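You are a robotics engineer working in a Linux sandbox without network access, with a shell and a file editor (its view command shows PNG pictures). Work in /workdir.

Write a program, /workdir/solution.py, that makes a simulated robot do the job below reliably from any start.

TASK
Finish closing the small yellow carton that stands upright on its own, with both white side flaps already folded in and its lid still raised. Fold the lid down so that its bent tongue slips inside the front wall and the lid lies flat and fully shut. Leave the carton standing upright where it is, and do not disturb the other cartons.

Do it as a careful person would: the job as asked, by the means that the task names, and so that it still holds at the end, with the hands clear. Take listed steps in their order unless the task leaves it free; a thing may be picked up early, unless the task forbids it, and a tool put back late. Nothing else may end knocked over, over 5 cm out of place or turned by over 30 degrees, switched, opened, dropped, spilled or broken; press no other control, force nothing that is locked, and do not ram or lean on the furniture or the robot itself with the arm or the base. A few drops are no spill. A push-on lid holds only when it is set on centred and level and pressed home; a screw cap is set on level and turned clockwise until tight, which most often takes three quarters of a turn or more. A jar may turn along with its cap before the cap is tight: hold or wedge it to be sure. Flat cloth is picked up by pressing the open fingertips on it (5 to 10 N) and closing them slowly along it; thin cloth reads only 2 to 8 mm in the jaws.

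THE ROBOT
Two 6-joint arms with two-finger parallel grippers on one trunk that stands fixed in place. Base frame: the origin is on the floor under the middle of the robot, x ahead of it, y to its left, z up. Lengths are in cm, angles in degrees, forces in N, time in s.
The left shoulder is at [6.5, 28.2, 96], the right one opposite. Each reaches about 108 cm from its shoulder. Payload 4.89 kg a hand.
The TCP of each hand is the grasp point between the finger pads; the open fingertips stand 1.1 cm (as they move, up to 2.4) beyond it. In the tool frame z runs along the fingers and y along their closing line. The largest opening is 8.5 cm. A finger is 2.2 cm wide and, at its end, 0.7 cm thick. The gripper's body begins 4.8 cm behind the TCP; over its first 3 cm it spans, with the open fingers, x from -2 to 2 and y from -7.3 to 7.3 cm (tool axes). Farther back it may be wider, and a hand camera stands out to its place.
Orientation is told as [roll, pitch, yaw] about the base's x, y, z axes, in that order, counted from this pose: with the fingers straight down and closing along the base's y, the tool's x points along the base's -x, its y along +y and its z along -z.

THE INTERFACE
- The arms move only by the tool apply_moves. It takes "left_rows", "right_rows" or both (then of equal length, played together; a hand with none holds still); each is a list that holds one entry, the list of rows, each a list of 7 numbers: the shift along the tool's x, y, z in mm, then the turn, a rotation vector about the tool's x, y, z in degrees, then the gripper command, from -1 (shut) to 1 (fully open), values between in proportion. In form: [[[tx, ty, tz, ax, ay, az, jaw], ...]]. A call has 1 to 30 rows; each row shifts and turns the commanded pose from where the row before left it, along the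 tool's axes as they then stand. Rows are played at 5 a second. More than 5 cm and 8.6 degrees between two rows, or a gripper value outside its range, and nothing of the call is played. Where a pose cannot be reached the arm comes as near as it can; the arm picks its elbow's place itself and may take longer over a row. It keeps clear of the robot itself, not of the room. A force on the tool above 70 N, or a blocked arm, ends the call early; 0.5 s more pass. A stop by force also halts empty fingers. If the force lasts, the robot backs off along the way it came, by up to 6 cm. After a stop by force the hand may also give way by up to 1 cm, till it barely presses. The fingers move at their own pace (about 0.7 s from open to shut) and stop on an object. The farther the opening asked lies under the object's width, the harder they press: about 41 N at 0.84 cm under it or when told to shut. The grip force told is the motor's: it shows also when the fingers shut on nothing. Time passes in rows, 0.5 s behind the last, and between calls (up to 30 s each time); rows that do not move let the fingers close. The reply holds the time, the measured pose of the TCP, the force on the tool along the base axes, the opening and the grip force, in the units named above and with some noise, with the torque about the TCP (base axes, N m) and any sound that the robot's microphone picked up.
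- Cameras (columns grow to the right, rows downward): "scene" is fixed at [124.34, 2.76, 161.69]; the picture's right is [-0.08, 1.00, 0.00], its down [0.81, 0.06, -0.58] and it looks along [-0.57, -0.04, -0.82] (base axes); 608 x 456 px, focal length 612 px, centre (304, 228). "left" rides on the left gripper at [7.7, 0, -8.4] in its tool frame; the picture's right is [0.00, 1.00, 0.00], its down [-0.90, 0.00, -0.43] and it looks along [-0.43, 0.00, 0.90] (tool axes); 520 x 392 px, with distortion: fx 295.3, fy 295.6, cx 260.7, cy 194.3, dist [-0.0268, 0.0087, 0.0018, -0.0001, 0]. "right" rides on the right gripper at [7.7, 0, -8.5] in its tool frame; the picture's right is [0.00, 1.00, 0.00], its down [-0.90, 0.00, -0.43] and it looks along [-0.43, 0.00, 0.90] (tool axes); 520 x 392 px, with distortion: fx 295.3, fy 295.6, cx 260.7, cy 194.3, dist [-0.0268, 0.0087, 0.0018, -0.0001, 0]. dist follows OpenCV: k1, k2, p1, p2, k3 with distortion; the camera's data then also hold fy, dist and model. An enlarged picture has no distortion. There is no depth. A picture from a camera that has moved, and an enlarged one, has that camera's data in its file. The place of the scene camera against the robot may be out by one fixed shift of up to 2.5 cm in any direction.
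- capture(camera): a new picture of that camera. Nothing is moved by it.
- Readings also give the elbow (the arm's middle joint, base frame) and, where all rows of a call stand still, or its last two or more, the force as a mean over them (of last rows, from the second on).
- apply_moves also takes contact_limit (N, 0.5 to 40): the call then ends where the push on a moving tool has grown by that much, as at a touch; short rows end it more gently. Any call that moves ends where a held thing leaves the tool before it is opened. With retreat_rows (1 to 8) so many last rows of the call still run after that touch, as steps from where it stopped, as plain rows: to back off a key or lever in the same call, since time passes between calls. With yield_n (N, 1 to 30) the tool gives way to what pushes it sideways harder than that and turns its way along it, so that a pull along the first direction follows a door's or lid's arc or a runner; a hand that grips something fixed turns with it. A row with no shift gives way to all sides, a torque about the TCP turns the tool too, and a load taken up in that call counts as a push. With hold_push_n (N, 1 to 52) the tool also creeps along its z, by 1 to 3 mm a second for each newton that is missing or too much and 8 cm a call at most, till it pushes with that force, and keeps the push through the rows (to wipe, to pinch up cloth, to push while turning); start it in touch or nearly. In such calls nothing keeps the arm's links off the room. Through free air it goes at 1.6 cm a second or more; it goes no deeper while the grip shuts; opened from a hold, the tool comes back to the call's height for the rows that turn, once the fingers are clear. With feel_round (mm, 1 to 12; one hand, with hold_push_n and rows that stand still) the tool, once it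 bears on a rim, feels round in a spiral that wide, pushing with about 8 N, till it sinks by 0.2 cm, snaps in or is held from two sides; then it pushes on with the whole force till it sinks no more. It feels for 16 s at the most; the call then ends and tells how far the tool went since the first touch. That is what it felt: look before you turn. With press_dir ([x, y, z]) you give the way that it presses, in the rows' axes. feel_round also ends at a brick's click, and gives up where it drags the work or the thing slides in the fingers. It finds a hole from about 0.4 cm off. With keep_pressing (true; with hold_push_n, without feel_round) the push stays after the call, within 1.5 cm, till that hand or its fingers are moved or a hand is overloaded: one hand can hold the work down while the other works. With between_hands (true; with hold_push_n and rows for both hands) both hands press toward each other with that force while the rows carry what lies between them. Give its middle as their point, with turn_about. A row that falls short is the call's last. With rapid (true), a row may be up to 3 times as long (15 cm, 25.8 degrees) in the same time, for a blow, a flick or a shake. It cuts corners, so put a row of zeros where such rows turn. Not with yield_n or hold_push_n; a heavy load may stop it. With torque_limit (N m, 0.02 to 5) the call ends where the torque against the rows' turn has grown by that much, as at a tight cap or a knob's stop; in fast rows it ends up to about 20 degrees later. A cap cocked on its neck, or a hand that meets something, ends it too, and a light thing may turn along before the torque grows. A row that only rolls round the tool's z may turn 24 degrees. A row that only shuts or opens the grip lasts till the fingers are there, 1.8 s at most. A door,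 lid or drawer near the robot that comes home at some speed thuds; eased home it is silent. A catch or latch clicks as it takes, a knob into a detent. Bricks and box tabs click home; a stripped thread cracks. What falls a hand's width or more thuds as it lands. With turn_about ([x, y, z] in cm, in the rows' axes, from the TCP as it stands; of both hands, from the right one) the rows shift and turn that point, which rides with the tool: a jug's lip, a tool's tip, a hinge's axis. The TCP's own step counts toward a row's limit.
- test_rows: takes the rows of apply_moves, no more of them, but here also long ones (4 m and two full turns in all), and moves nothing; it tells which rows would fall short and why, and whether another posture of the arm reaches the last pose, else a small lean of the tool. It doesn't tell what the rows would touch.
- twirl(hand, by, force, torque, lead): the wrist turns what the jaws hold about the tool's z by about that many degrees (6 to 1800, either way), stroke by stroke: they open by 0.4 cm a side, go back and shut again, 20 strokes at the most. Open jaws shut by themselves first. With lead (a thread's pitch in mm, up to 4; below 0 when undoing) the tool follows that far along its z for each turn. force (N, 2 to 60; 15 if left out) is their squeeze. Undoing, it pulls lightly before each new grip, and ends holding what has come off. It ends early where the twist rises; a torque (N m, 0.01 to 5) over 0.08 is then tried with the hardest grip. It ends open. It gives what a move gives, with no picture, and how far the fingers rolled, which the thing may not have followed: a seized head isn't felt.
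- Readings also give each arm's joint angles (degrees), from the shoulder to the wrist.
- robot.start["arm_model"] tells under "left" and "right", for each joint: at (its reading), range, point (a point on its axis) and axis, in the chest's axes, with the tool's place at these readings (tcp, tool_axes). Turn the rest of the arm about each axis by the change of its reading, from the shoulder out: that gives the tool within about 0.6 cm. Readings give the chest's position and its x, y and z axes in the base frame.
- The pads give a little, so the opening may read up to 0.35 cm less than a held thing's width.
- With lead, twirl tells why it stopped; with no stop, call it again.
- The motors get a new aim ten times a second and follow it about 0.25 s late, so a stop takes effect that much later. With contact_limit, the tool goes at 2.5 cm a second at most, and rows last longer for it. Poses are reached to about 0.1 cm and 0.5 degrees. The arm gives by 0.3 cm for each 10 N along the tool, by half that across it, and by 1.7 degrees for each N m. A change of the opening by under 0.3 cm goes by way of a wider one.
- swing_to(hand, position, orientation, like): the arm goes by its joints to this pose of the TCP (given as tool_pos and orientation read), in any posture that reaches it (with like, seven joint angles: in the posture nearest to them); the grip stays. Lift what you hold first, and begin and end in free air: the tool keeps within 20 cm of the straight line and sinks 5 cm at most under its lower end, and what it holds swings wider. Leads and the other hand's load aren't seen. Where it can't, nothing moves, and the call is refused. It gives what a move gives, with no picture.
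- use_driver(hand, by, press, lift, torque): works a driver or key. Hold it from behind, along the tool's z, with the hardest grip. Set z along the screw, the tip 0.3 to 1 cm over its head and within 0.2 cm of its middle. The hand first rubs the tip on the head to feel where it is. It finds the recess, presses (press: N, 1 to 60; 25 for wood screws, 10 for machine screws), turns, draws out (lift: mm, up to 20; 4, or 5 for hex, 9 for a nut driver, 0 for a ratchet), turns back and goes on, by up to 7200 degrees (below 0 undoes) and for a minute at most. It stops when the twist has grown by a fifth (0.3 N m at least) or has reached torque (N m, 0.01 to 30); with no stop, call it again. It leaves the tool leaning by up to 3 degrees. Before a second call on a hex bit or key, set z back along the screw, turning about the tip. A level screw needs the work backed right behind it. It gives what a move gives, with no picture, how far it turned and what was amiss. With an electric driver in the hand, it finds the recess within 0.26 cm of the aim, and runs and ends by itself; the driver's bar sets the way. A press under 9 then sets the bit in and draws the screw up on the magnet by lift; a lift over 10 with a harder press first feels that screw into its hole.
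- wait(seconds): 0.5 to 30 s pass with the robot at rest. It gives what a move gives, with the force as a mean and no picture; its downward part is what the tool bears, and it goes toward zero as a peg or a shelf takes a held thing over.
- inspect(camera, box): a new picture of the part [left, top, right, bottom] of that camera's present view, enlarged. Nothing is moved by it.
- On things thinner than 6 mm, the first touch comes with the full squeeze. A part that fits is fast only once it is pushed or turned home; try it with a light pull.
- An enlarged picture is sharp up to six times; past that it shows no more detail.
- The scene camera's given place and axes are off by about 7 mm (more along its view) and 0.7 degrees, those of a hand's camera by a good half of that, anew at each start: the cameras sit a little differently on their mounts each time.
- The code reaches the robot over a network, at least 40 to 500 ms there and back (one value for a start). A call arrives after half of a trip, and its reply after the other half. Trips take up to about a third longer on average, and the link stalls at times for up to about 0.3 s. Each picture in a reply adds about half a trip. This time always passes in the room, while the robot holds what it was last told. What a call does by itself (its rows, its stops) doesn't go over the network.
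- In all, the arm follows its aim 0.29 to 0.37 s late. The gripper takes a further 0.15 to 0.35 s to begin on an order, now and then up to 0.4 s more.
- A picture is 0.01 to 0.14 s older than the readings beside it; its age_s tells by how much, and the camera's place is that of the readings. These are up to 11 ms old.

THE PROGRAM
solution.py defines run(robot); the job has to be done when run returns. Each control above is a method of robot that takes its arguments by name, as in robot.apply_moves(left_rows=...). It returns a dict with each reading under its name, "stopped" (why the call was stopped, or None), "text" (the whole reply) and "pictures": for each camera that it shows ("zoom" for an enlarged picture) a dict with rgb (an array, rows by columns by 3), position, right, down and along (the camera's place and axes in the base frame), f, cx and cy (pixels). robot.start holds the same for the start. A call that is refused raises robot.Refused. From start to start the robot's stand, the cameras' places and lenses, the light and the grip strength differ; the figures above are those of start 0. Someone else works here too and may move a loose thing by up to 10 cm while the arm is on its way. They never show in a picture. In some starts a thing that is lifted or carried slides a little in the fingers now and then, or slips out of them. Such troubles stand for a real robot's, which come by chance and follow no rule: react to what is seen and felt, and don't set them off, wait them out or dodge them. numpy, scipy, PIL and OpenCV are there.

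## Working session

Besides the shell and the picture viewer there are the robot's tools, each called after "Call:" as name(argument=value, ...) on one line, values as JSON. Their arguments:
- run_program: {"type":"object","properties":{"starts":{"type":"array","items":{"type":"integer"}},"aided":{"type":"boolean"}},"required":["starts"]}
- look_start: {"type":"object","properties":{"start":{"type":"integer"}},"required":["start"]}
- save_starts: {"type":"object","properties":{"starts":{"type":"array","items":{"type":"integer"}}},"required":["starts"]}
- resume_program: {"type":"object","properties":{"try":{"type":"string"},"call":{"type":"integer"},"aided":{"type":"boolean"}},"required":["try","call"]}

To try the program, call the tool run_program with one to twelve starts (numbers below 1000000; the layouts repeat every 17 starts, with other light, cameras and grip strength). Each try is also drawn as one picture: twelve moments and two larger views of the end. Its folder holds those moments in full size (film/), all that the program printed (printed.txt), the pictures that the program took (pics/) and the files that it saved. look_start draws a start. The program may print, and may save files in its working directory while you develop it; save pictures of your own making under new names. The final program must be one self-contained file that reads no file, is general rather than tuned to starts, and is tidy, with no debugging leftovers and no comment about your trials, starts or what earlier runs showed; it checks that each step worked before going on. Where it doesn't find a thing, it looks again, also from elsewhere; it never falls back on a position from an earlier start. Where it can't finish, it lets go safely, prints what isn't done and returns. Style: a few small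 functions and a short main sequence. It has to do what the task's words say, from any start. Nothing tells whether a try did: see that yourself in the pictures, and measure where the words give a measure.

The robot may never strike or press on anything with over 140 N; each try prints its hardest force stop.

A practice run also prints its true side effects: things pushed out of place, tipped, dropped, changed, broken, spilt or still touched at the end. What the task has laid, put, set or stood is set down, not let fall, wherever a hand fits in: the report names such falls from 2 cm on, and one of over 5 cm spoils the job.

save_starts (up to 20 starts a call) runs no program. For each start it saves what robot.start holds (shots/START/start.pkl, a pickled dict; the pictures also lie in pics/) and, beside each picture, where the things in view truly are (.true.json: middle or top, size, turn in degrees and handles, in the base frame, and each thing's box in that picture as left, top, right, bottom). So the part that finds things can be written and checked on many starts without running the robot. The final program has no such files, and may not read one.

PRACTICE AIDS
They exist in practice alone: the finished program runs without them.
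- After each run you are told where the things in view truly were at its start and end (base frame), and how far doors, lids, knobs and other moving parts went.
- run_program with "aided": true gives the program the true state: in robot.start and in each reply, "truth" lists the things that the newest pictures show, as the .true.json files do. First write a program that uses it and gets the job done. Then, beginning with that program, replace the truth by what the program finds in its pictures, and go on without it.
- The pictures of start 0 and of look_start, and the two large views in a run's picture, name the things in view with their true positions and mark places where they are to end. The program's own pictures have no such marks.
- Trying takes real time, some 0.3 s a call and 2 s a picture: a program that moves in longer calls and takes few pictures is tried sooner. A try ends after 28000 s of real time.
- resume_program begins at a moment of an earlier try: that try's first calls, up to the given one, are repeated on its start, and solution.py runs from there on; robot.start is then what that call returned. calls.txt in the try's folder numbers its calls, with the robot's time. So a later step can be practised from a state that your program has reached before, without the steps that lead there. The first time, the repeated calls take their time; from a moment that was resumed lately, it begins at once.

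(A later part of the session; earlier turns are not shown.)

View /workdir/runs/002_start1/pics/000_scene.png

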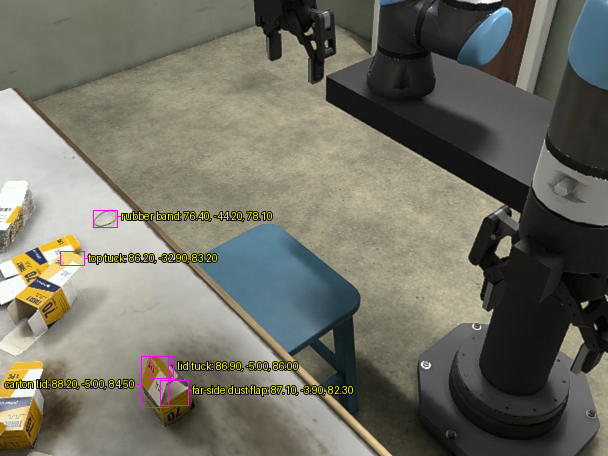

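```bash
cd /workdir; cat > ls_truth.py <<'E'
import json,pickle,glob,sys
import numpy as np
for s in range(17):
    d=pickle.load(open(f'shots/{s}/start.pkl','rb'))
    print('==',s,d['pictures']['scene']['position'],d['pictures']['scene']['f'],d['left_tool_pos'],d['right_tool_pos'],d['chest position'], d['pictures']['left']['f'])
    seen={}
    for f in glob.glob(f'shots/{s}/pics/*.true.json'):
        for t in json.load(open(f))['things']:
            if not t['name'].startswith('top'):
                t.pop('box',None); seen[t['name']+str(t['centre'])]=t
    for t in seen.values(): print('  ',t)
E
python3 ls_truth.py; python3 -c "
from PIL import Image
import pickle
W=Image.new('RGB',(608*3,456*3))
for k in range(2):
  W=Image.new('RGB',(608*3,456*3))
  for i in range(9):
    s=k*9+i
    if s>16: break
    d=pickle.load(open(f'shots/{s}/start.pkl','rb'))
    W.paste(Image.fromarray(d['pictures']['scene']['rgb']),(608*(i%3),456*(i//3)))
  W.save(f'pics/scenes{k}.png')
"; python3 -c "import cv2,scipy,numpy,sys;print(cv2.__version__,scipy.__version__,numpy.__version__,sys.version)"; python3 -c "import matplotlib"
```

```text
== 0 [124.34   2.76 161.69] 611.6 [65.64, 30.84, 104.61] [65.41, -35.21, 106.53] [0.01, -0.01, 95.98] 295.3
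   {'name': 'carton lid', 'centre': [93.2, 0.0, 84.5], 'handles': [[92.7, 0.0, 85.6]], 'moves': 'turns', 'axis': [0.0, -1.0, 0.0], 'pivot': [94.2, 0.0, 82.5], 'now': 25.0, 'shut_open': [90.0, 0.0]}
   {'name': 'rubber band', 'centre': [81.4, -39.2, 78.1], 'size': [4.6, 3.5, 0.3], 'yaw': 22.0, 'tilt': 0, 'foot_top_z': [78.0, 78.3]}
== 1 [102.44  42.16 149.7 ] 626.4 [64.12, 26.27, 104.18] [50.89, -23.5, 106.29] [0.0, 0.0, 96.0] 295.3
   {'name': 'carton lid', 'centre': [88.2, -5.0, 84.5], 'handles': [[87.7, -5.0, 85.6]], 'moves': 'turns', 'axis': [0.0, -1.0, 0.0], 'pivot': [89.2, -5.0, 82.5], 'now': 25.0, 'shut_open': [90.0, 0.0]}
   {'name': 'far-side dust flap', 'centre': [93.3, 16.8, 80.1], 'handles': [[93.4, 17.4, 80.2]], 'moves': 'turns', 'axis': [0.0, 0.0, -1.0], 'pivot': [93.0, 15.8, 80.2], 'now': 0.2, 'shut_open': [90.0, 0.0]}
   {'name': 'open carton', 'centre': [94.6, 13.2, 80.2], 'size': [4.5, 4.5, 4.5], 'yaw': -15.0, 'tilt': 90, 'foot_top_z': [78.0, 82.5]}
   {'name': 'carton lid', 'centre': [95.7, 17.5, 78.1], 'handles': [[96.1, 18.7, 78.0]], 'moves': 'turns', 'axis': [0.97, -0.26, 0.0], 'pivot': [95.2, 15.3, 78.0], 'now': -0.2, 'shut_open': [90.0, 0.0]}
   {'name': 'lid tuck', 'centre': [96.5, 20.1, 78.1], 'handles': [[96.6, 20.5, 78.0]], 'moves': 'turns', 'axis': [0.97, -0.26, 0.0], 'pivot': [96.3, 19.5, 78.0], 'now': -0.0, 'shut_open': [90.0, 0.0]}
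   {'name': 'label-side dust flap', 'centre': [97.4, 15.7, 80.4], 'handles': [[97.6, 16.3, 80.2]], 'moves': 'turns', 'axis': [0.0, 0.0, 1.0], 'pivot': [97.2, 14.6, 80.2], 'now': 2.9, 'shut_open': [90.0, 0.0]}
   {'name': 'lid tuck', 'centre': [86.9, -5.0, 86.0], 'handles': [[86.5, -5.0, 85.8]], 'moves': 'turns', 'axis': [0.0, -1.0, 0.0], 'pivot': [87.4, -5.0, 86.4], 'now': 100.0, 'shut_open': [90.0, 0.0]}
   {'name': 'label-side dust flap', 'centre': [99.0, 12.3, 82.5], 'handles': [[99.0, 12.9, 82.6]], 'moves': 'turns', 'axis': [-0.99, -0.15, 0.0], 'pivot': [99.2, 11.2, 82.5], 'now': -2.3, 'shut_open': [90.0, 0.0]}
   {'name': 'rubber band', 'centre': [76.4, -44.2, 78.1], 'size': [4.6, 3.5, 0.3], 'yaw': 22.0, 'tilt': 0, 'foot_top_z': [78.0, 78.3]}
   {'name': 'lid tuck', 'centre': [101.3, 28.9, 81.9], 'handles': [[100.9, 29.0, 81.9]], 'moves': 'turns', 'axis': [-0.27, -0.96, 0.0], 'pivot': [101.9, 28.7, 82.0], 'now': 0.0, 'shut_open': [90.0, 0.0]}
   {'name': 'lid tuck', 'centre': [99.2, 19.7, 79.1], 'handles': [[98.8, 19.6, 79.1]], 'moves': 'turns', 'axis': [-0.32, 0.95, 0.0], 'pivot': [99.8, 19.9, 78.9], 'now': -0.0, 'shut_open': [90.0, 0.0]}
   {'name': 'lid tuck', 'centre': [99.5, 16.3, 80.4], 'handles': [[99.4, 16.7, 80.4]], 'moves': 'turns', 'axis': [0.0, -0.01, 1.0], 'pivot': [99.8, 15.7, 80.3], 'now': 0.0, 'shut_open': [90.0, 0.0]}
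   {'name': 'far-side dust flap', 'centre': [87.1, -3.9, 82.3], 'handles': [[87.0, -4.5, 82.3]], 'moves': 'turns', 'axis': [1.0, 0.0, 0.0], 'pivot': [87.0, -2.8, 82.3], 'now': 90.0, 'shut_open': [90.0, 0.0]}
   {'name': 'banded bundle', 'centre': [98.9, 41.6, 80.9], 'size': [10.2, 5.7, 17.8], 'yaw': -56.0, 'tilt': 90, 'foot_top_z': [78.0, 83.7]}
   {'name': 'lid tuck', 'centre': [100.2, 20.3, 78.3], 'handles': [[100.0, 20.7, 78.3]], 'moves': 'turns', 'axis': [0.9, 0.43, 0.0], 'pivot': [100.5, 19.8, 78.0], 'now': 19.8, 'shut_open': [90.0, 0.0]}
== 2 [ 87.34 -45.99 152.14] 626.4 [63.36, 22.44, 100.16] [67.78, -30.04, 100.76] [0.01, -0.0, 96.01] 295.3
   {'name': 'carton lid', 'centre': [88.2, 0.0, 84.5], 'handles': [[87.7, 0.0, 85.6]], 'moves': 'turns', 'axis': [0.0, -1.0, 0.0], 'pivot': [89.2, 0.0, 82.5], 'now': 25.0, 'shut_open': [90.0, 0.0]}
   {'name': 'rubber band', 'centre': [76.4, -39.2, 78.1], 'size': [4.6, 3.5, 0.3], 'yaw': 22.0, 'tilt': 0, 'foot_top_z': [78.0, 78.3]}
   {'name': 'carton panel', 'centre': [92.8, -25.2, 82.5], 'moves': 'turns', 'axis': [0.93, 0.37, 0.0], 'pivot': [95.7, -26.5, 82.5], 'now': 86.0, 'shut_open': [0.0, 90.0]}
   {'name': 'carton panel', 'centre': [90.8, -32.4, 78.8], 'moves': 'turns', 'axis': [-1.0, 0.04, 0.0], 'pivot': [93.2, -30.3, 78.7], 'now': -0.0, 'shut_open': [0.0, 90.0]}
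   {'name': 'carton panel', 'centre': [91.9, -23.0, 80.3], 'moves': 'turns', 'axis': [-0.93, -0.37, 0.0], 'pivot': [94.0, -22.1, 78.1], 'now': 86.0, 'shut_open': [0.0, 90.0]}
   {'name': 'carton panel', 'centre': [90.7, -36.8, 78.8], 'moves': 'turns', 'axis': [1.0, -0.04, 0.0], 'pivot': [92.8, -39.1, 78.7], 'now': -0.0, 'shut_open': [0.0, 90.0]}
== 3 [112.1  -24.2  153.52] 626.4 [53.37, 17.14, 99.82] [63.66, -25.83, 106.21] [0.0, 0.0, 96.0] 295.3
   {'name': 'carton lid', 'centre': [93.2, 0.0, 84.5], 'handles': [[92.7, 0.0, 85.6]], 'moves': 'turns', 'axis': [0.0, -1.0, 0.0], 'pivot': [94.2, 0.0, 82.5], 'now': 25.0, 'shut_open': [90.0, 0.0]}
   {'name': 'rubber band', 'centre': [81.4, -39.2, 78.1], 'size': [4.6, 3.5, 0.3], 'yaw': 22.0, 'tilt': 0, 'foot_top_z': [78.0, 78.3]}
   {'name': 'carton panel', 'centre': [97.8, -25.2, 82.5], 'moves': 'turns', 'axis': [0.93, 0.37, 0.0], 'pivot': [100.7, -26.5, 82.5], 'now': 86.0, 'shut_open': [0.0, 90.0]}
   {'name': 'carton panel', 'centre': [96.9, -23.0, 80.3], 'moves': 'turns', 'axis': [-0.93, -0.37, 0.0], 'pivot': [99.0, -22.1, 78.1], 'now': 86.0, 'shut_open': [0.0, 90.0]}
   {'name': 'carton panel', 'centre': [95.8, -32.4, 78.8], 'moves': 'turns', 'axis': [-1.0, 0.04, 0.0], 'pivot': [98.2, -30.3, 78.7], 'now': -0.0, 'shut_open': [0.0, 90.0]}
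   {'name': 'lid tuck', 'centre': [91.9, 0.0, 86.0], 'handles': [[91.5, 0.0, 85.8]], 'moves': 'turns', 'axis': [0.0, -1.0, 0.0], 'pivot': [92.4, 0.0, 86.4], 'now': 100.0, 'shut_open': [90.0, 0.0]}
== 4 [128.13  17.26 143.86] 626.4 [61.04, 26.81, 107.53] [68.49, -25.79, 104.22] [0.01, -0.0, 96.02] 295.3
   {'name': 'carton lid', 'centre': [88.2, -5.0, 84.5], 'handles': [[87.7, -5.0, 85.6]], 'moves': 'turns', 'axis': [0.0, -1.0, 0.0], 'pivot': [89.2, -5.0, 82.5], 'now': 25.0, 'shut_open': [90.0, 0.0]}
   {'name': 'carton panel', 'centre': [92.8, -30.2, 82.5], 'moves': 'turns', 'axis': [0.93, 0.37, 0.0], 'pivot': [95.7, -31.5, 82.5], 'now': 86.0, 'shut_open': [0.0, 90.0]}
   {'name': 'rubber band', 'centre': [76.4, -44.2, 78.1], 'size': [4.6, 3.5, 0.3], 'yaw': 22.0, 'tilt': 0, 'foot_top_z': [78.0, 78.3]}
   {'name': 'lid tuck', 'centre': [86.9, -5.0, 86.0], 'handles': [[86.5, -5.0, 85.8]], 'moves': 'turns', 'axis': [0.0, -1.0, 0.0], 'pivot': [87.4, -5.0, 86.4], 'now': 100.0, 'shut_open': [90.0, 0.0]}
   {'name': 'carton panel', 'centre': [91.9, -28.0, 80.3], 'moves': 'turns', 'axis': [-0.93, -0.37, 0.0], 'pivot': [94.0, -27.1, 78.1], 'now': 86.0, 'shut_open': [0.0, 90.0]}
   {'name': 'label-side dust flap', 'centre': [86.9, -6.1, 82.3], 'handles': [[87.0, -5.5, 82.3]], 'moves': 'turns', 'axis': [-1.0, 0.0, 0.0], 'pivot': [87.0, -7.2, 82.3], 'now': 90.0, 'shut_open': [90.0, 0.0]}
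== 5 [ 95.42 -44.81 152.11] 626.4 [66.88, 27.2, 99.32] [56.88, -27.49, 105.59] [-0.0, -0.0, 96.0] 295.3
   {'name': 'carton lid', 'centre': [88.2, 0.0, 84.5], 'handles': [[87.7, 0.0, 85.6]], 'moves': 'turns', 'axis': [0.0, -1.0, 0.0], 'pivot': [89.2, 0.0, 82.5], 'now': 25.0, 'shut_open': [90.0, 0.0]}
   {'name': 'far-side dust flap', 'centre': [93.3, 21.8, 80.1], 'handles': [[93.4, 22.4, 80.2]], 'moves': 'turns', 'axis': [0.0, 0.0, -1.0], 'pivot': [93.0, 20.8, 80.2], 'now': 0.2, 'shut_open': [90.0, 0.0]}
   {'name': 'open carton', 'centre': [94.6, 18.2, 80.2], 'size': [4.5, 4.5, 4.5], 'yaw': -15.0, 'tilt': 90, 'foot_top_z': [78.0, 82.5]}
   {'name': 'rubber band', 'centre': [76.4, -39.2, 78.1], 'size': [4.6, 3.5, 0.3], 'yaw': 22.0, 'tilt': 0, 'foot_top_z': [78.0, 78.3]}
   {'name': 'carton lid', 'centre': [95.7, 22.5, 78.1], 'handles': [[96.1, 23.7, 78.0]], 'moves': 'turns', 'axis': [0.97, -0.26, 0.0], 'pivot': [95.2, 20.3, 78.0], 'now': -0.2, 'shut_open': [90.0, 0.0]}
   {'name': 'lid tuck', 'centre': [86.9, 0.0, 86.0], 'handles': [[86.5, 0.0, 85.8]], 'moves': 'turns', 'axis': [0.0, -1.0, 0.0], 'pivot': [87.4, 0.0, 86.4], 'now': 100.0, 'shut_open': [90.0, 0.0]}
   {'name': 'lid tuck', 'centre': [96.5, 25.1, 78.1], 'handles': [[96.6, 25.5, 78.0]], 'moves': 'turns', 'axis': [0.97, -0.26, 0.0], 'pivot': [96.3, 24.5, 78.0], 'now': -0.0, 'shut_open': [90.0, 0.0]}
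   {'name': 'label-side dust flap', 'centre': [97.4, 20.7, 80.4], 'handles': [[97.6, 21.3, 80.2]], 'moves': 'turns', 'axis': [0.0, 0.0, 1.0], 'pivot': [97.2, 19.6, 80.2], 'now': 2.9, 'shut_open': [90.0, 0.0]}
   {'name': 'far-side dust flap', 'centre': [87.1, 1.1, 82.3], 'handles': [[87.0, 0.5, 82.3]], 'moves': 'turns', 'axis': [1.0, 0.0, 0.0], 'pivot': [87.0, 2.2, 82.3], 'now': 90.0, 'shut_open': [90.0, 0.0]}
   {'name': 'label-side dust flap', 'centre': [99.0, 17.3, 82.5], 'handles': [[99.0, 17.9, 82.6]], 'moves': 'turns', 'axis': [-0.99, -0.15, 0.0], 'pivot': [99.2, 16.2, 82.5], 'now': -2.3, 'shut_open': [90.0, 0.0]}
   {'name': 'lid tuck', 'centre': [99.5, 21.3, 80.4], 'handles': [[99.4, 21.7, 80.4]], 'moves': 'turns', 'axis': [0.0, -0.01, 1.0], 'pivot': [99.8, 20.7, 80.3], 'now': 0.0, 'shut_open': [90.0, 0.0]}
   {'name': 'lid tuck', 'centre': [99.2, 24.7, 79.1], 'handles': [[98.8, 24.6, 79.1]], 'moves': 'turns', 'axis': [-0.32, 0.95, 0.0], 'pivot': [99.8, 24.9, 78.9], 'now': -0.0, 'shut_open': [90.0, 0.0]}
   {'name': 'label-side dust flap', 'centre': [86.9, -1.1, 82.3], 'handles': [[87.0, -0.5, 82.3]], 'moves': 'turns', 'axis': [-1.0, 0.0, 0.0], 'pivot': [87.0, -2.2, 82.3], 'now': 90.0, 'shut_open': [90.0, 0.0]}
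== 6 [105.18  57.9  144.85] 626.4 [67.89, 36.05, 107.87] [56.32, -19.45, 99.85] [0.01, 0.02, 96.0] 295.3
   {'name': 'carton lid', 'centre': [93.2, 0.0, 84.5], 'handles': [[92.7, 0.0, 85.6]], 'moves': 'turns', 'axis': [0.0, -1.0, 0.0], 'pivot': [94.2, 0.0, 82.5], 'now': 25.0, 'shut_open': [90.0, 0.0]}
   {'name': 'rubber band', 'centre': [81.4, -39.2, 78.1], 'size': [4.6, 3.5, 0.3], 'yaw': 22.0, 'tilt': 0, 'foot_top_z': [78.0, 78.3]}
   {'name': 'lid tuck', 'centre': [91.9, 0.0, 86.0], 'handles': [[91.5, 0.0, 85.8]], 'moves': 'turns', 'axis': [0.0, -1.0, 0.0], 'pivot': [92.4, 0.0, 86.4], 'now': 100.0, 'shut_open': [90.0, 0.0]}
   {'name': 'far-side dust flap', 'centre': [98.3, 21.8, 80.1], 'handles': [[98.4, 22.4, 80.2]], 'moves': 'turns', 'axis': [0.0, 0.0, -1.0], 'pivot': [98.0, 20.8, 80.2], 'now': 0.2, 'shut_open': [90.0, 0.0]}
   {'name': 'label-side dust flap', 'centre': [91.9, -1.1, 82.3], 'handles': [[92.0, -0.5, 82.3]], 'moves': 'turns', 'axis': [-1.0, 0.0, 0.0], 'pivot': [92.0, -2.2, 82.3], 'now': 90.0, 'shut_open': [90.0, 0.0]}
== 7 [ 92.16 -41.77 149.94] 626.4 [66.67, 21.12, 104.67] [55.82, -22.38, 104.5] [0.01, -0.0, 95.99] 295.3
   {'name': 'carton lid', 'centre': [88.2, -5.0, 84.5], 'handles': [[87.7, -5.0, 85.6]], 'moves': 'turns', 'axis': [0.0, -1.0, 0.0], 'pivot': [89.2, -5.0, 82.5], 'now': 25.0, 'shut_open': [90.0, 0.0]}
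   {'name': 'far-side dust flap', 'centre': [93.3, 16.8, 80.1], 'handles': [[93.4, 17.4, 80.2]], 'moves': 'turns', 'axis': [0.0, 0.0, -1.0], 'pivot': [93.0, 15.8, 80.2], 'now': 0.2, 'shut_open': [90.0, 0.0]}
   {'name': 'open carton', 'centre': [94.6, 13.2, 80.2], 'size': [4.5, 4.5, 4.5], 'yaw': -15.0, 'tilt': 90, 'foot_top_z': [78.0, 82.5]}
   {'name': 'lid tuck', 'centre': [86.9, -5.0, 86.0], 'handles': [[86.5, -5.0, 85.8]], 'moves': 'turns', 'axis': [0.0, -1.0, 0.0], 'pivot': [87.4, -5.0, 86.4], 'now': 100.0, 'shut_open': [90.0, 0.0]}
   {'name': 'far-side dust flap', 'centre': [87.1, -3.9, 82.3], 'handles': [[87.0, -4.5, 82.3]], 'moves': 'turns', 'axis': [1.0, 0.0, 0.0], 'pivot': [87.0, -2.8, 82.3], 'now': 90.0, 'shut_open': [90.0, 0.0]}
   {'name': 'carton lid', 'centre': [95.7, 17.5, 78.1], 'handles': [[96.1, 18.7, 78.0]], 'moves': 'turns', 'axis': [0.97, -0.26, 0.0], 'pivot': [95.2, 15.3, 78.0], 'now': -0.2, 'shut_open': [90.0, 0.0]}
   {'name': 'label-side dust flap', 'centre': [97.4, 15.7, 80.4], 'handles': [[97.6, 16.3, 80.2]], 'moves': 'turns', 'axis': [0.0, 0.0, 1.0], 'pivot': [97.2, 14.6, 80.2], 'now': 2.9, 'shut_open': [90.0, 0.0]}
   {'name': 'lid tuck', 'centre': [96.5, 20.1, 78.1], 'handles': [[96.6, 20.5, 78.0]], 'moves': 'turns', 'axis': [0.97, -0.26, 0.0], 'pivot': [96.3, 19.5, 78.0], 'now': -0.0, 'shut_open': [90.0, 0.0]}
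   {'name': 'rubber band', 'centre': [76.4, -44.2, 78.1], 'size': [4.6, 3.5, 0.3], 'yaw': 22.0, 'tilt': 0, 'foot_top_z': [78.0, 78.3]}
   {'name': 'label-side dust flap', 'centre': [99.0, 12.3, 82.5], 'handles': [[99.0, 12.9, 82.6]], 'moves': 'turns', 'axis': [-0.99, -0.15, 0.0], 'pivot': [99.2, 11.2, 82.5], 'now': -2.3, 'shut_open': [90.0, 0.0]}
   {'name': 'label-side dust flap', 'centre': [86.9, -6.1, 82.3], 'handles': [[87.0, -5.5, 82.3]], 'moves': 'turns', 'axis': [-1.0, 0.0, 0.0], 'pivot': [87.0, -7.2, 82.3], 'now': 90.0, 'shut_open': [90.0, 0.0]}
   {'name': 'lid tuck', 'centre': [99.5, 16.3, 80.4], 'handles': [[99.4, 16.7, 80.4]], 'moves': 'turns', 'axis': [0.0, -0.01, 1.0], 'pivot': [99.8, 15.7, 80.3], 'now': 0.0, 'shut_open': [90.0, 0.0]}
   {'name': 'lid tuck', 'centre': [99.2, 19.7, 79.1], 'handles': [[98.8, 19.6, 79.1]], 'moves': 'turns', 'axis': [-0.32, 0.95, 0.0], 'pivot': [99.8, 19.9, 78.9], 'now': -0.0, 'shut_open': [90.0, 0.0]}
   {'name': 'open carton', 'centre': [87.0, -5.0, 80.2], 'size': [4.5, 4.5, 4.5], 'yaw': -90.0, 'tilt': 0, 'foot_top_z': [78.0, 82.5]}
== 8 [ 92.47  45.99 145.82] 626.4 [59.63, 20.84, 105.39] [53.51, -16.72, 106.69] [0.01, -0.02, 96.01] 295.3
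   {'name': 'carton lid', 'centre': [88.2, 0.0, 84.5], 'handles': [[87.7, 0.0, 85.6]], 'moves': 'turns', 'axis': [0.0, -1.0, 0.0], 'pivot': [89.2, 0.0, 82.5], 'now': 25.0, 'shut_open': [90.0, 0.0]}
   {'name': 'lid tuck', 'centre': [86.9, 0.0, 86.0], 'handles': [[86.5, 0.0, 85.8]], 'moves': 'turns', 'axis': [0.0, -1.0, 0.0], 'pivot': [87.4, 0.0, 86.4], 'now': 100.0, 'shut_open': [90.0, 0.0]}
   {'name': 'far-side dust flap', 'centre': [87.1, 1.1, 82.3], 'handles': [[87.0, 0.5, 82.3]], 'moves': 'turns', 'axis': [1.0, 0.0, 0.0], 'pivot': [87.0, 2.2, 82.3], 'now': 90.0, 'shut_open': [90.0, 0.0]}
   {'name': 'label-side dust flap', 'centre': [86.9, -1.1, 82.3], 'handles': [[87.0, -0.5, 82.3]], 'moves': 'turns', 'axis': [-1.0, 0.0, 0.0], 'pivot': [87.0, -2.2, 82.3], 'now': 90.0, 'shut_open': [90.0, 0.0]}
   {'name': 'far-side dust flap', 'centre': [93.3, 21.8, 80.1], 'handles': [[93.4, 22.4, 80.2]], 'moves': 'turns', 'axis': [0.0, 0.0, -1.0], 'pivot': [93.0, 20.8, 80.2], 'now': 0.2, 'shut_open': [90.0, 0.0]}
   {'name': 'open carton', 'centre': [87.0, 0.0, 80.2], 'size': [4.5, 4.5, 4.5], 'yaw': -90.0, 'tilt': 0, 'foot_top_z': [78.0, 82.5]}
   {'name': 'rubber band', 'centre': [76.4, -39.2, 78.1], 'size': [4.6, 3.5, 0.3], 'yaw': 22.0, 'tilt': 0, 'foot_top_z': [78.0, 78.3]}
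   {'name': 'open carton', 'centre': [94.6, 18.2, 80.2], 'size': [4.5, 4.5, 4.5], 'yaw': -15.0, 'tilt': 90, 'foot_top_z': [78.0, 82.5]}
== 9 [126.42   5.84 145.09] 580.7 [53.51, 16.73, 104.52] [51.59, -21.88, 109.56] [0.0, -0.01, 95.99] 295.3
   {'name': 'carton lid', 'centre': [93.2, 0.0, 84.5], 'handles': [[92.7, 0.0, 85.6]], 'moves': 'turns', 'axis': [0.0, -1.0, 0.0], 'pivot': [94.2, 0.0, 82.5], 'now': 25.0, 'shut_open': [90.0, 0.0]}
== 10 [111.95  43.36 143.88] 626.4 [68.56, 27.47, 99.1] [51.88, -21.23, 109.56] [0.01, 0.0, 95.99] 295.3
   {'name': 'carton lid', 'centre': [88.2, -5.0, 84.5], 'handles': [[87.7, -5.0, 85.6]], 'moves': 'turns', 'axis': [0.0, -1.0, 0.0], 'pivot': [89.2, -5.0, 82.5], 'now': 25.0, 'shut_open': [90.0, 0.0]}
   {'name': 'far-side dust flap', 'centre': [93.3, 16.8, 80.1], 'handles': [[93.4, 17.4, 80.2]], 'moves': 'turns', 'axis': [0.0, 0.0, -1.0], 'pivot': [93.0, 15.8, 80.2], 'now': 0.2, 'shut_open': [90.0, 0.0]}
   {'name': 'open carton', 'centre': [94.6, 13.2, 80.2], 'size': [4.5, 4.5, 4.5], 'yaw': -15.0, 'tilt': 90, 'foot_top_z': [78.0, 82.5]}
   {'name': 'lid tuck', 'centre': [96.5, 20.1, 78.1], 'handles': [[96.6, 20.5, 78.0]], 'moves': 'turns', 'axis': [0.97, -0.26, 0.0], 'pivot': [96.3, 19.5, 78.0], 'now': -0.0, 'shut_open': [90.0, 0.0]}
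   {'name': 'carton lid', 'centre': [95.7, 17.5, 78.1], 'handles': [[96.1, 18.7, 78.0]], 'moves': 'turns', 'axis': [0.97, -0.26, 0.0], 'pivot': [95.2, 15.3, 78.0], 'now': -0.2, 'shut_open': [90.0, 0.0]}
   {'name': 'label-side dust flap', 'centre': [97.4, 15.7, 80.4], 'handles': [[97.6, 16.3, 80.2]], 'moves': 'turns', 'axis': [0.0, 0.0, 1.0], 'pivot': [97.2, 14.6, 80.2], 'now': 2.9, 'shut_open': [90.0, 0.0]}
   {'name': 'lid tuck', 'centre': [99.2, 19.7, 79.1], 'handles': [[98.8, 19.6, 79.1]], 'moves': 'turns', 'axis': [-0.32, 0.95, 0.0], 'pivot': [99.8, 19.9, 78.9], 'now': -0.0, 'shut_open': [90.0, 0.0]}
   {'name': 'label-side dust flap', 'centre': [99.0, 12.3, 82.5], 'handles': [[99.0, 12.9, 82.6]], 'moves': 'turns', 'axis': [-0.99, -0.15, 0.0], 'pivot': [99.2, 11.2, 82.5], 'now': -2.3, 'shut_open': [90.0, 0.0]}
   {'name': 'lid tuck', 'centre': [99.5, 16.3, 80.4], 'handles': [[99.4, 16.7, 80.4]], 'moves': 'turns', 'axis': [0.0, -0.01, 1.0], 'pivot': [99.8, 15.7, 80.3], 'now': 0.0, 'shut_open': [90.0, 0.0]}
   {'name': 'banded bundle', 'centre': [98.9, 41.6, 80.9], 'size': [10.2, 5.7, 17.8], 'yaw': -56.0, 'tilt': 90, 'foot_top_z': [78.0, 83.7]}
   {'name': 'lid tuck', 'centre': [100.2, 20.3, 78.3], 'handles': [[100.0, 20.7, 78.3]], 'moves': 'turns', 'axis': [0.9, 0.43, 0.0], 'pivot': [100.5, 19.8, 78.0], 'now': 19.8, 'shut_open': [90.0, 0.0]}
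   {'name': 'label-side dust flap', 'centre': [102.2, 23.1, 80.4], 'handles': [[101.6, 23.0, 80.3]], 'moves': 'turns', 'axis': [0.0, 0.0, 1.0], 'pivot': [103.2, 23.4, 80.3], 'now': -4.9, 'shut_open': [90.0, 0.0]}
   {'name': 'far-side dust flap', 'centre': [102.8, 14.5, 84.5], 'handles': [[103.2, 14.9, 84.6]], 'moves': 'turns', 'axis': [-0.03, -0.1, -0.99], 'pivot': [102.0, 13.8, 84.8], 'now': 10.9, 'shut_open': [90.0, 0.0]}
   {'name': 'carton lid', 'centre': [100.5, 13.7, 80.3], 'handles': [[100.1, 14.9, 80.3]], 'moves': 'turns', 'axis': [0.0, -0.01, 1.0], 'pivot': [101.4, 11.7, 80.3], 'now': 13.2, 'shut_open': [90.0, 0.0]}
   {'name': 'lid tuck', 'centre': [86.9, -5.0, 86.0], 'handles': [[86.5, -5.0, 85.8]], 'moves': 'turns', 'axis': [0.0, -1.0, 0.0], 'pivot': [87.4, -5.0, 86.4], 'now': 100.0, 'shut_open': [90.0, 0.0]}
   {'name': 'carton lid', 'centre': [101.7, 20.6, 78.5], 'handles': [[100.6, 20.2, 78.7]], 'moves': 'turns', 'axis': [-0.32, 0.95, 0.0], 'pivot': [103.8, 21.3, 78.1], 'now': 11.0, 'shut_open': [90.0, 0.0]}
== 11 [ 97.79  27.23 155.89] 626.4 [53.33, 17.25, 105.52] [62.12, -33.33, 103.84] [0.0, 0.01, 96.0] 295.3
   {'name': 'carton lid', 'centre': [88.2, 0.0, 84.5], 'handles': [[87.7, 0.0, 85.6]], 'moves': 'turns', 'axis': [0.0, -1.0, 0.0], 'pivot': [89.2, 0.0, 82.5], 'now': 25.0, 'shut_open': [90.0, 0.0]}
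   {'name': 'rubber band', 'centre': [76.4, -39.2, 78.1], 'size': [4.6, 3.5, 0.3], 'yaw': 22.0, 'tilt': 0, 'foot_top_z': [78.0, 78.3]}
   {'name': 'carton panel', 'centre': [90.8, -32.4, 78.8], 'moves': 'turns', 'axis': [-1.0, 0.04, 0.0], 'pivot': [93.2, -30.3, 78.7], 'now': -0.0, 'shut_open': [0.0, 90.0]}
== 12 [ 97.6   56.13 137.43] 626.4 [59.37, 24.41, 109.58] [68.39, -42.05, 101.34] [0.01, 0.01, 96.01] 295.3
   {'name': 'carton lid', 'centre': [88.2, -5.0, 84.5], 'handles': [[87.7, -5.0, 85.6]], 'moves': 'turns', 'axis': [0.0, -1.0, 0.0], 'pivot': [89.2, -5.0, 82.5], 'now': 25.0, 'shut_open': [90.0, 0.0]}
   {'name': 'rubber band', 'centre': [76.4, -44.2, 78.1], 'size': [4.6, 3.5, 0.3], 'yaw': 22.0, 'tilt': 0, 'foot_top_z': [78.0, 78.3]}
== 13 [127.16  17.28 183.21] 626.4 [53.5, 16.76, 100.66] [53.98, -27.97, 100.87] [0.0, -0.01, 96.0] 295.3
   {'name': 'carton lid', 'centre': [88.2, 0.0, 84.5], 'handles': [[87.7, 0.0, 85.6]], 'moves': 'turns', 'axis': [0.0, -1.0, 0.0], 'pivot': [89.2, 0.0, 82.5], 'now': 25.0, 'shut_open': [90.0, 0.0]}
   {'name': 'rubber band', 'centre': [76.4, -39.2, 78.1], 'size': [4.6, 3.5, 0.3], 'yaw': 22.0, 'tilt': 0, 'foot_top_z': [78.0, 78.3]}
   {'name': 'lid tuck', 'centre': [86.9, 0.0, 86.0], 'handles': [[86.5, 0.0, 85.8]], 'moves': 'turns', 'axis': [0.0, -1.0, 0.0], 'pivot': [87.4, 0.0, 86.4], 'now': 100.0, 'shut_open': [90.0, 0.0]}
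   {'name': 'far-side dust flap', 'centre': [87.1, 1.1, 82.3], 'handles': [[87.0, 0.5, 82.3]], 'moves': 'turns', 'axis': [1.0, 0.0, 0.0], 'pivot': [87.0, 2.2, 82.3], 'now': 90.0, 'shut_open': [90.0, 0.0]}
   {'name': 'label-side dust flap', 'centre': [86.9, -1.1, 82.3], 'handles': [[87.0, -0.5, 82.3]], 'moves': 'turns', 'axis': [-1.0, 0.0, 0.0], 'pivot': [87.0, -2.2, 82.3], 'now': 90.0, 'shut_open': [90.0, 0.0]}
== 14 [104.74  39.62 157.92] 626.4 [68.85, 34.46, 104.06] [51.28, -22.59, 109.05] [-0.01, -0.01, 95.99] 295.3
   {'name': 'carton lid', 'centre': [88.2, 0.0, 84.5], 'handles': [[87.7, 0.0, 85.6]], 'moves': 'turns', 'axis': [0.0, -1.0, 0.0], 'pivot': [89.2, 0.0, 82.5], 'now': 25.0, 'shut_open': [90.0, 0.0]}
   {'name': 'far-side dust flap', 'centre': [93.3, 21.8, 80.1], 'handles': [[93.4, 22.4, 80.2]], 'moves': 'turns', 'axis': [0.0, 0.0, -1.0], 'pivot': [93.0, 20.8, 80.2], 'now': 0.2, 'shut_open': [90.0, 0.0]}
   {'name': 'open carton', 'centre': [94.6, 18.2, 80.2], 'size': [4.5, 4.5, 4.5], 'yaw': -15.0, 'tilt': 90, 'foot_top_z': [78.0, 82.5]}
   {'name': 'lid tuck', 'centre': [96.5, 25.1, 78.1], 'handles': [[96.6, 25.5, 78.0]], 'moves': 'turns', 'axis': [0.97, -0.26, 0.0], 'pivot': [96.3, 24.5, 78.0], 'now': -0.0, 'shut_open': [90.0, 0.0]}
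   {'name': 'carton lid', 'centre': [95.7, 22.5, 78.1], 'handles': [[96.1, 23.7, 78.0]], 'moves': 'turns', 'axis': [0.97, -0.26, 0.0], 'pivot': [95.2, 20.3, 78.0], 'now': -0.2, 'shut_open': [90.0, 0.0]}
   {'name': 'lid tuck', 'centre': [101.3, 33.9, 81.9], 'handles': [[100.9, 34.0, 81.9]], 'moves': 'turns', 'axis': [-0.27, -0.96, 0.0], 'pivot': [101.9, 33.7, 82.0], 'now': 0.0, 'shut_open': [90.0, 0.0]}
   {'name': 'label-side dust flap', 'centre': [97.4, 20.7, 80.4], 'handles': [[97.6, 21.3, 80.2]], 'moves': 'turns', 'axis': [0.0, 0.0, 1.0], 'pivot': [97.2, 19.6, 80.2], 'now': 2.9, 'shut_open': [90.0, 0.0]}
   {'name': 'banded bundle', 'centre': [98.9, 46.6, 80.9], 'size': [10.2, 5.7, 17.8], 'yaw': -56.0, 'tilt': 90, 'foot_top_z': [78.0, 83.7]}
   {'name': 'lid tuck', 'centre': [99.2, 24.7, 79.1], 'handles': [[98.8, 24.6, 79.1]], 'moves': 'turns', 'axis': [-0.32, 0.95, 0.0], 'pivot': [99.8, 24.9, 78.9], 'now': -0.0, 'shut_open': [90.0, 0.0]}
   {'name': 'label-side dust flap', 'centre': [99.0, 17.3, 82.5], 'handles': [[99.0, 17.9, 82.6]], 'moves': 'turns', 'axis': [-0.99, -0.15, 0.0], 'pivot': [99.2, 16.2, 82.5], 'now': -2.3, 'shut_open': [90.0, 0.0]}
   {'name': 'lid tuck', 'centre': [99.5, 21.3, 80.4], 'handles': [[99.4, 21.7, 80.4]], 'moves': 'turns', 'axis': [0.0, -0.01, 1.0], 'pivot': [99.8, 20.7, 80.3], 'now': 0.0, 'shut_open': [90.0, 0.0]}
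   {'name': 'carton lid', 'centre': [103.9, 33.2, 82.2], 'handles': [[102.7, 33.5, 82.1]], 'moves': 'turns', 'axis': [-0.27, -0.96, 0.0], 'pivot': [106.0, 32.6, 82.4], 'now': 6.0, 'shut_open': [90.0, 0.0]}
   {'name': 'label-side dust flap', 'centre': [102.2, 28.1, 80.4], 'handles': [[101.6, 28.0, 80.3]], 'moves': 'turns', 'axis': [0.0, 0.0, 1.0], 'pivot': [103.2, 28.4, 80.3], 'now': -4.9, 'shut_open': [90.0, 0.0]}
   {'name': 'lid tuck', 'centre': [100.2, 25.3, 78.3], 'handles': [[100.0, 25.7, 78.3]], 'moves': 'turns', 'axis': [0.9, 0.43, 0.0], 'pivot': [100.5, 24.8, 78.0], 'now': 19.8, 'shut_open': [90.0, 0.0]}
   {'name': 'far-side dust flap', 'centre': [102.8, 19.5, 84.5], 'handles': [[103.3, 19.9, 84.6]], 'moves': 'turns', 'axis': [-0.03, -0.1, -0.99], 'pivot': [102.0, 18.8, 84.8], 'now': 10.9, 'shut_open': [90.0, 0.0]}
   {'name': 'carton lid', 'centre': [101.7, 25.6, 78.5], 'handles': [[100.6, 25.2, 78.7]], 'moves': 'turns', 'axis': [-0.32, 0.95, 0.0], 'pivot': [103.8, 26.3, 78.1], 'now': 11.0, 'shut_open': [90.0, 0.0]}
== 15 [104.55  47.59 144.01] 626.4 [54.36, 27.39, 105.7] [51.24, -22.71, 104.93] [-0.01, -0.01, 95.99] 295.3
   {'name': 'carton lid', 'centre': [88.2, 0.0, 84.5], 'handles': [[87.7, 0.0, 85.6]], 'moves': 'turns', 'axis': [0.0, -1.0, 0.0], 'pivot': [89.2, 0.0, 82.5], 'now': 25.0, 'shut_open': [90.0, 0.0]}
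   {'name': 'rubber band', 'centre': [76.4, -39.2, 78.1], 'size': [4.6, 3.5, 0.3], 'yaw': 22.0, 'tilt': 0, 'foot_top_z': [78.0, 78.3]}
== 16 [103.05  46.04 143.73] 626.4 [59.3, 26.42, 102.56] [60.76, -20.65, 103.96] [-0.0, 0.02, 96.0] 295.3
   {'name': 'carton lid', 'centre': [88.2, 0.0, 84.5], 'handles': [[87.7, 0.0, 85.6]], 'moves': 'turns', 'axis': [0.0, -1.0, 0.0], 'pivot': [89.2, 0.0, 82.5], 'now': 25.0, 'shut_open': [90.0, 0.0]}
   {'name': 'rubber band', 'centre': [76.4, -39.2, 78.1], 'size': [4.6, 3.5, 0.3], 'yaw': 22.0, 'tilt': 0, 'foot_top_z': [78.0, 78.3]}
   {'name': 'lid tuck', 'centre': [86.9, 0.0, 86.0], 'handles': [[86.5, 0.0, 85.8]], 'moves': 'turns', 'axis': [0.0, -1.0, 0.0], 'pivot': [87.4, 0.0, 86.4], 'now': 100.0, 'shut_open': [90.0, 0.0]}
   {'name': 'carton panel', 'centre': [92.8, -25.2, 82.5], 'moves': 'turns', 'axis': [0.93, 0.37, 0.0], 'pivot': [95.7, -26.5, 82.5], 'now': 86.0, 'shut_open': [0.0, 90.0]}
   {'name': 'label-side dust flap', 'centre': [86.9, -1.1, 82.3], 'handles': [[87.0, -0.5, 82.3]], 'moves': 'turns', 'axis': [-1.0, 0.0, 0.0], 'pivot': [87.0, -2.2, 82.3], 'now': 90.0, 'shut_open': [90.0, 0.0]}
   {'name': 'carton panel', 'centre': [91.9, -23.0, 80.3], 'moves': 'turns', 'axis': [-0.93, -0.37, 0.0], 'pivot': [94.0, -22.1, 78.1], 'now': 86.0, 'shut_open': [0.0, 90.0]}
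   {'name': 'far-side dust flap', 'centre': [87.1, 1.1, 82.3], 'handles': [[87.0, 0.5, 82.3]], 'moves': 'turns', 'axis': [1.0, 0.0, 0.0], 'pivot': [87.0, 2.2, 82.3], 'now': 90.0, 'shut_open': [90.0, 0.0]}
   {'name': 'carton panel', 'centre': [90.8, -32.4, 78.8], 'moves': 'turns', 'axis': [-1.0, 0.04, 0.0], 'pivot': [93.2, -30.3, 78.7], 'now': -0.0, 'shut_open': [0.0, 90.0]}
   {'name': 'far-side dust flap', 'centre': [93.3, 21.8, 80.1], 'handles': [[93.4, 22.4, 80.2]], 'moves': 'turns', 'axis': [0.0, 0.0, -1.0], 'pivot': [93.0, 20.8, 80.2], 'now': 0.2, 'shut_open': [90.0, 0.0]}
   {'name': 'open carton', 'centre': [87.0, 0.0, 80.2], 'size': [4.5, 4.5, 4.5], 'yaw': -90.0, 'tilt': 0, 'foot_top_z': [78.0, 82.5]}
4.12.0 1.16.1 2.3.5 3.13.15 (main, Aug  5 2026, 12:25:43) [GCC 15.3.0]Traceback (most recent call last):
  File "<string>", line 1, in <module>
    import matplotlib
ModuleNotFoundError: No module named 'matplotlib'
```

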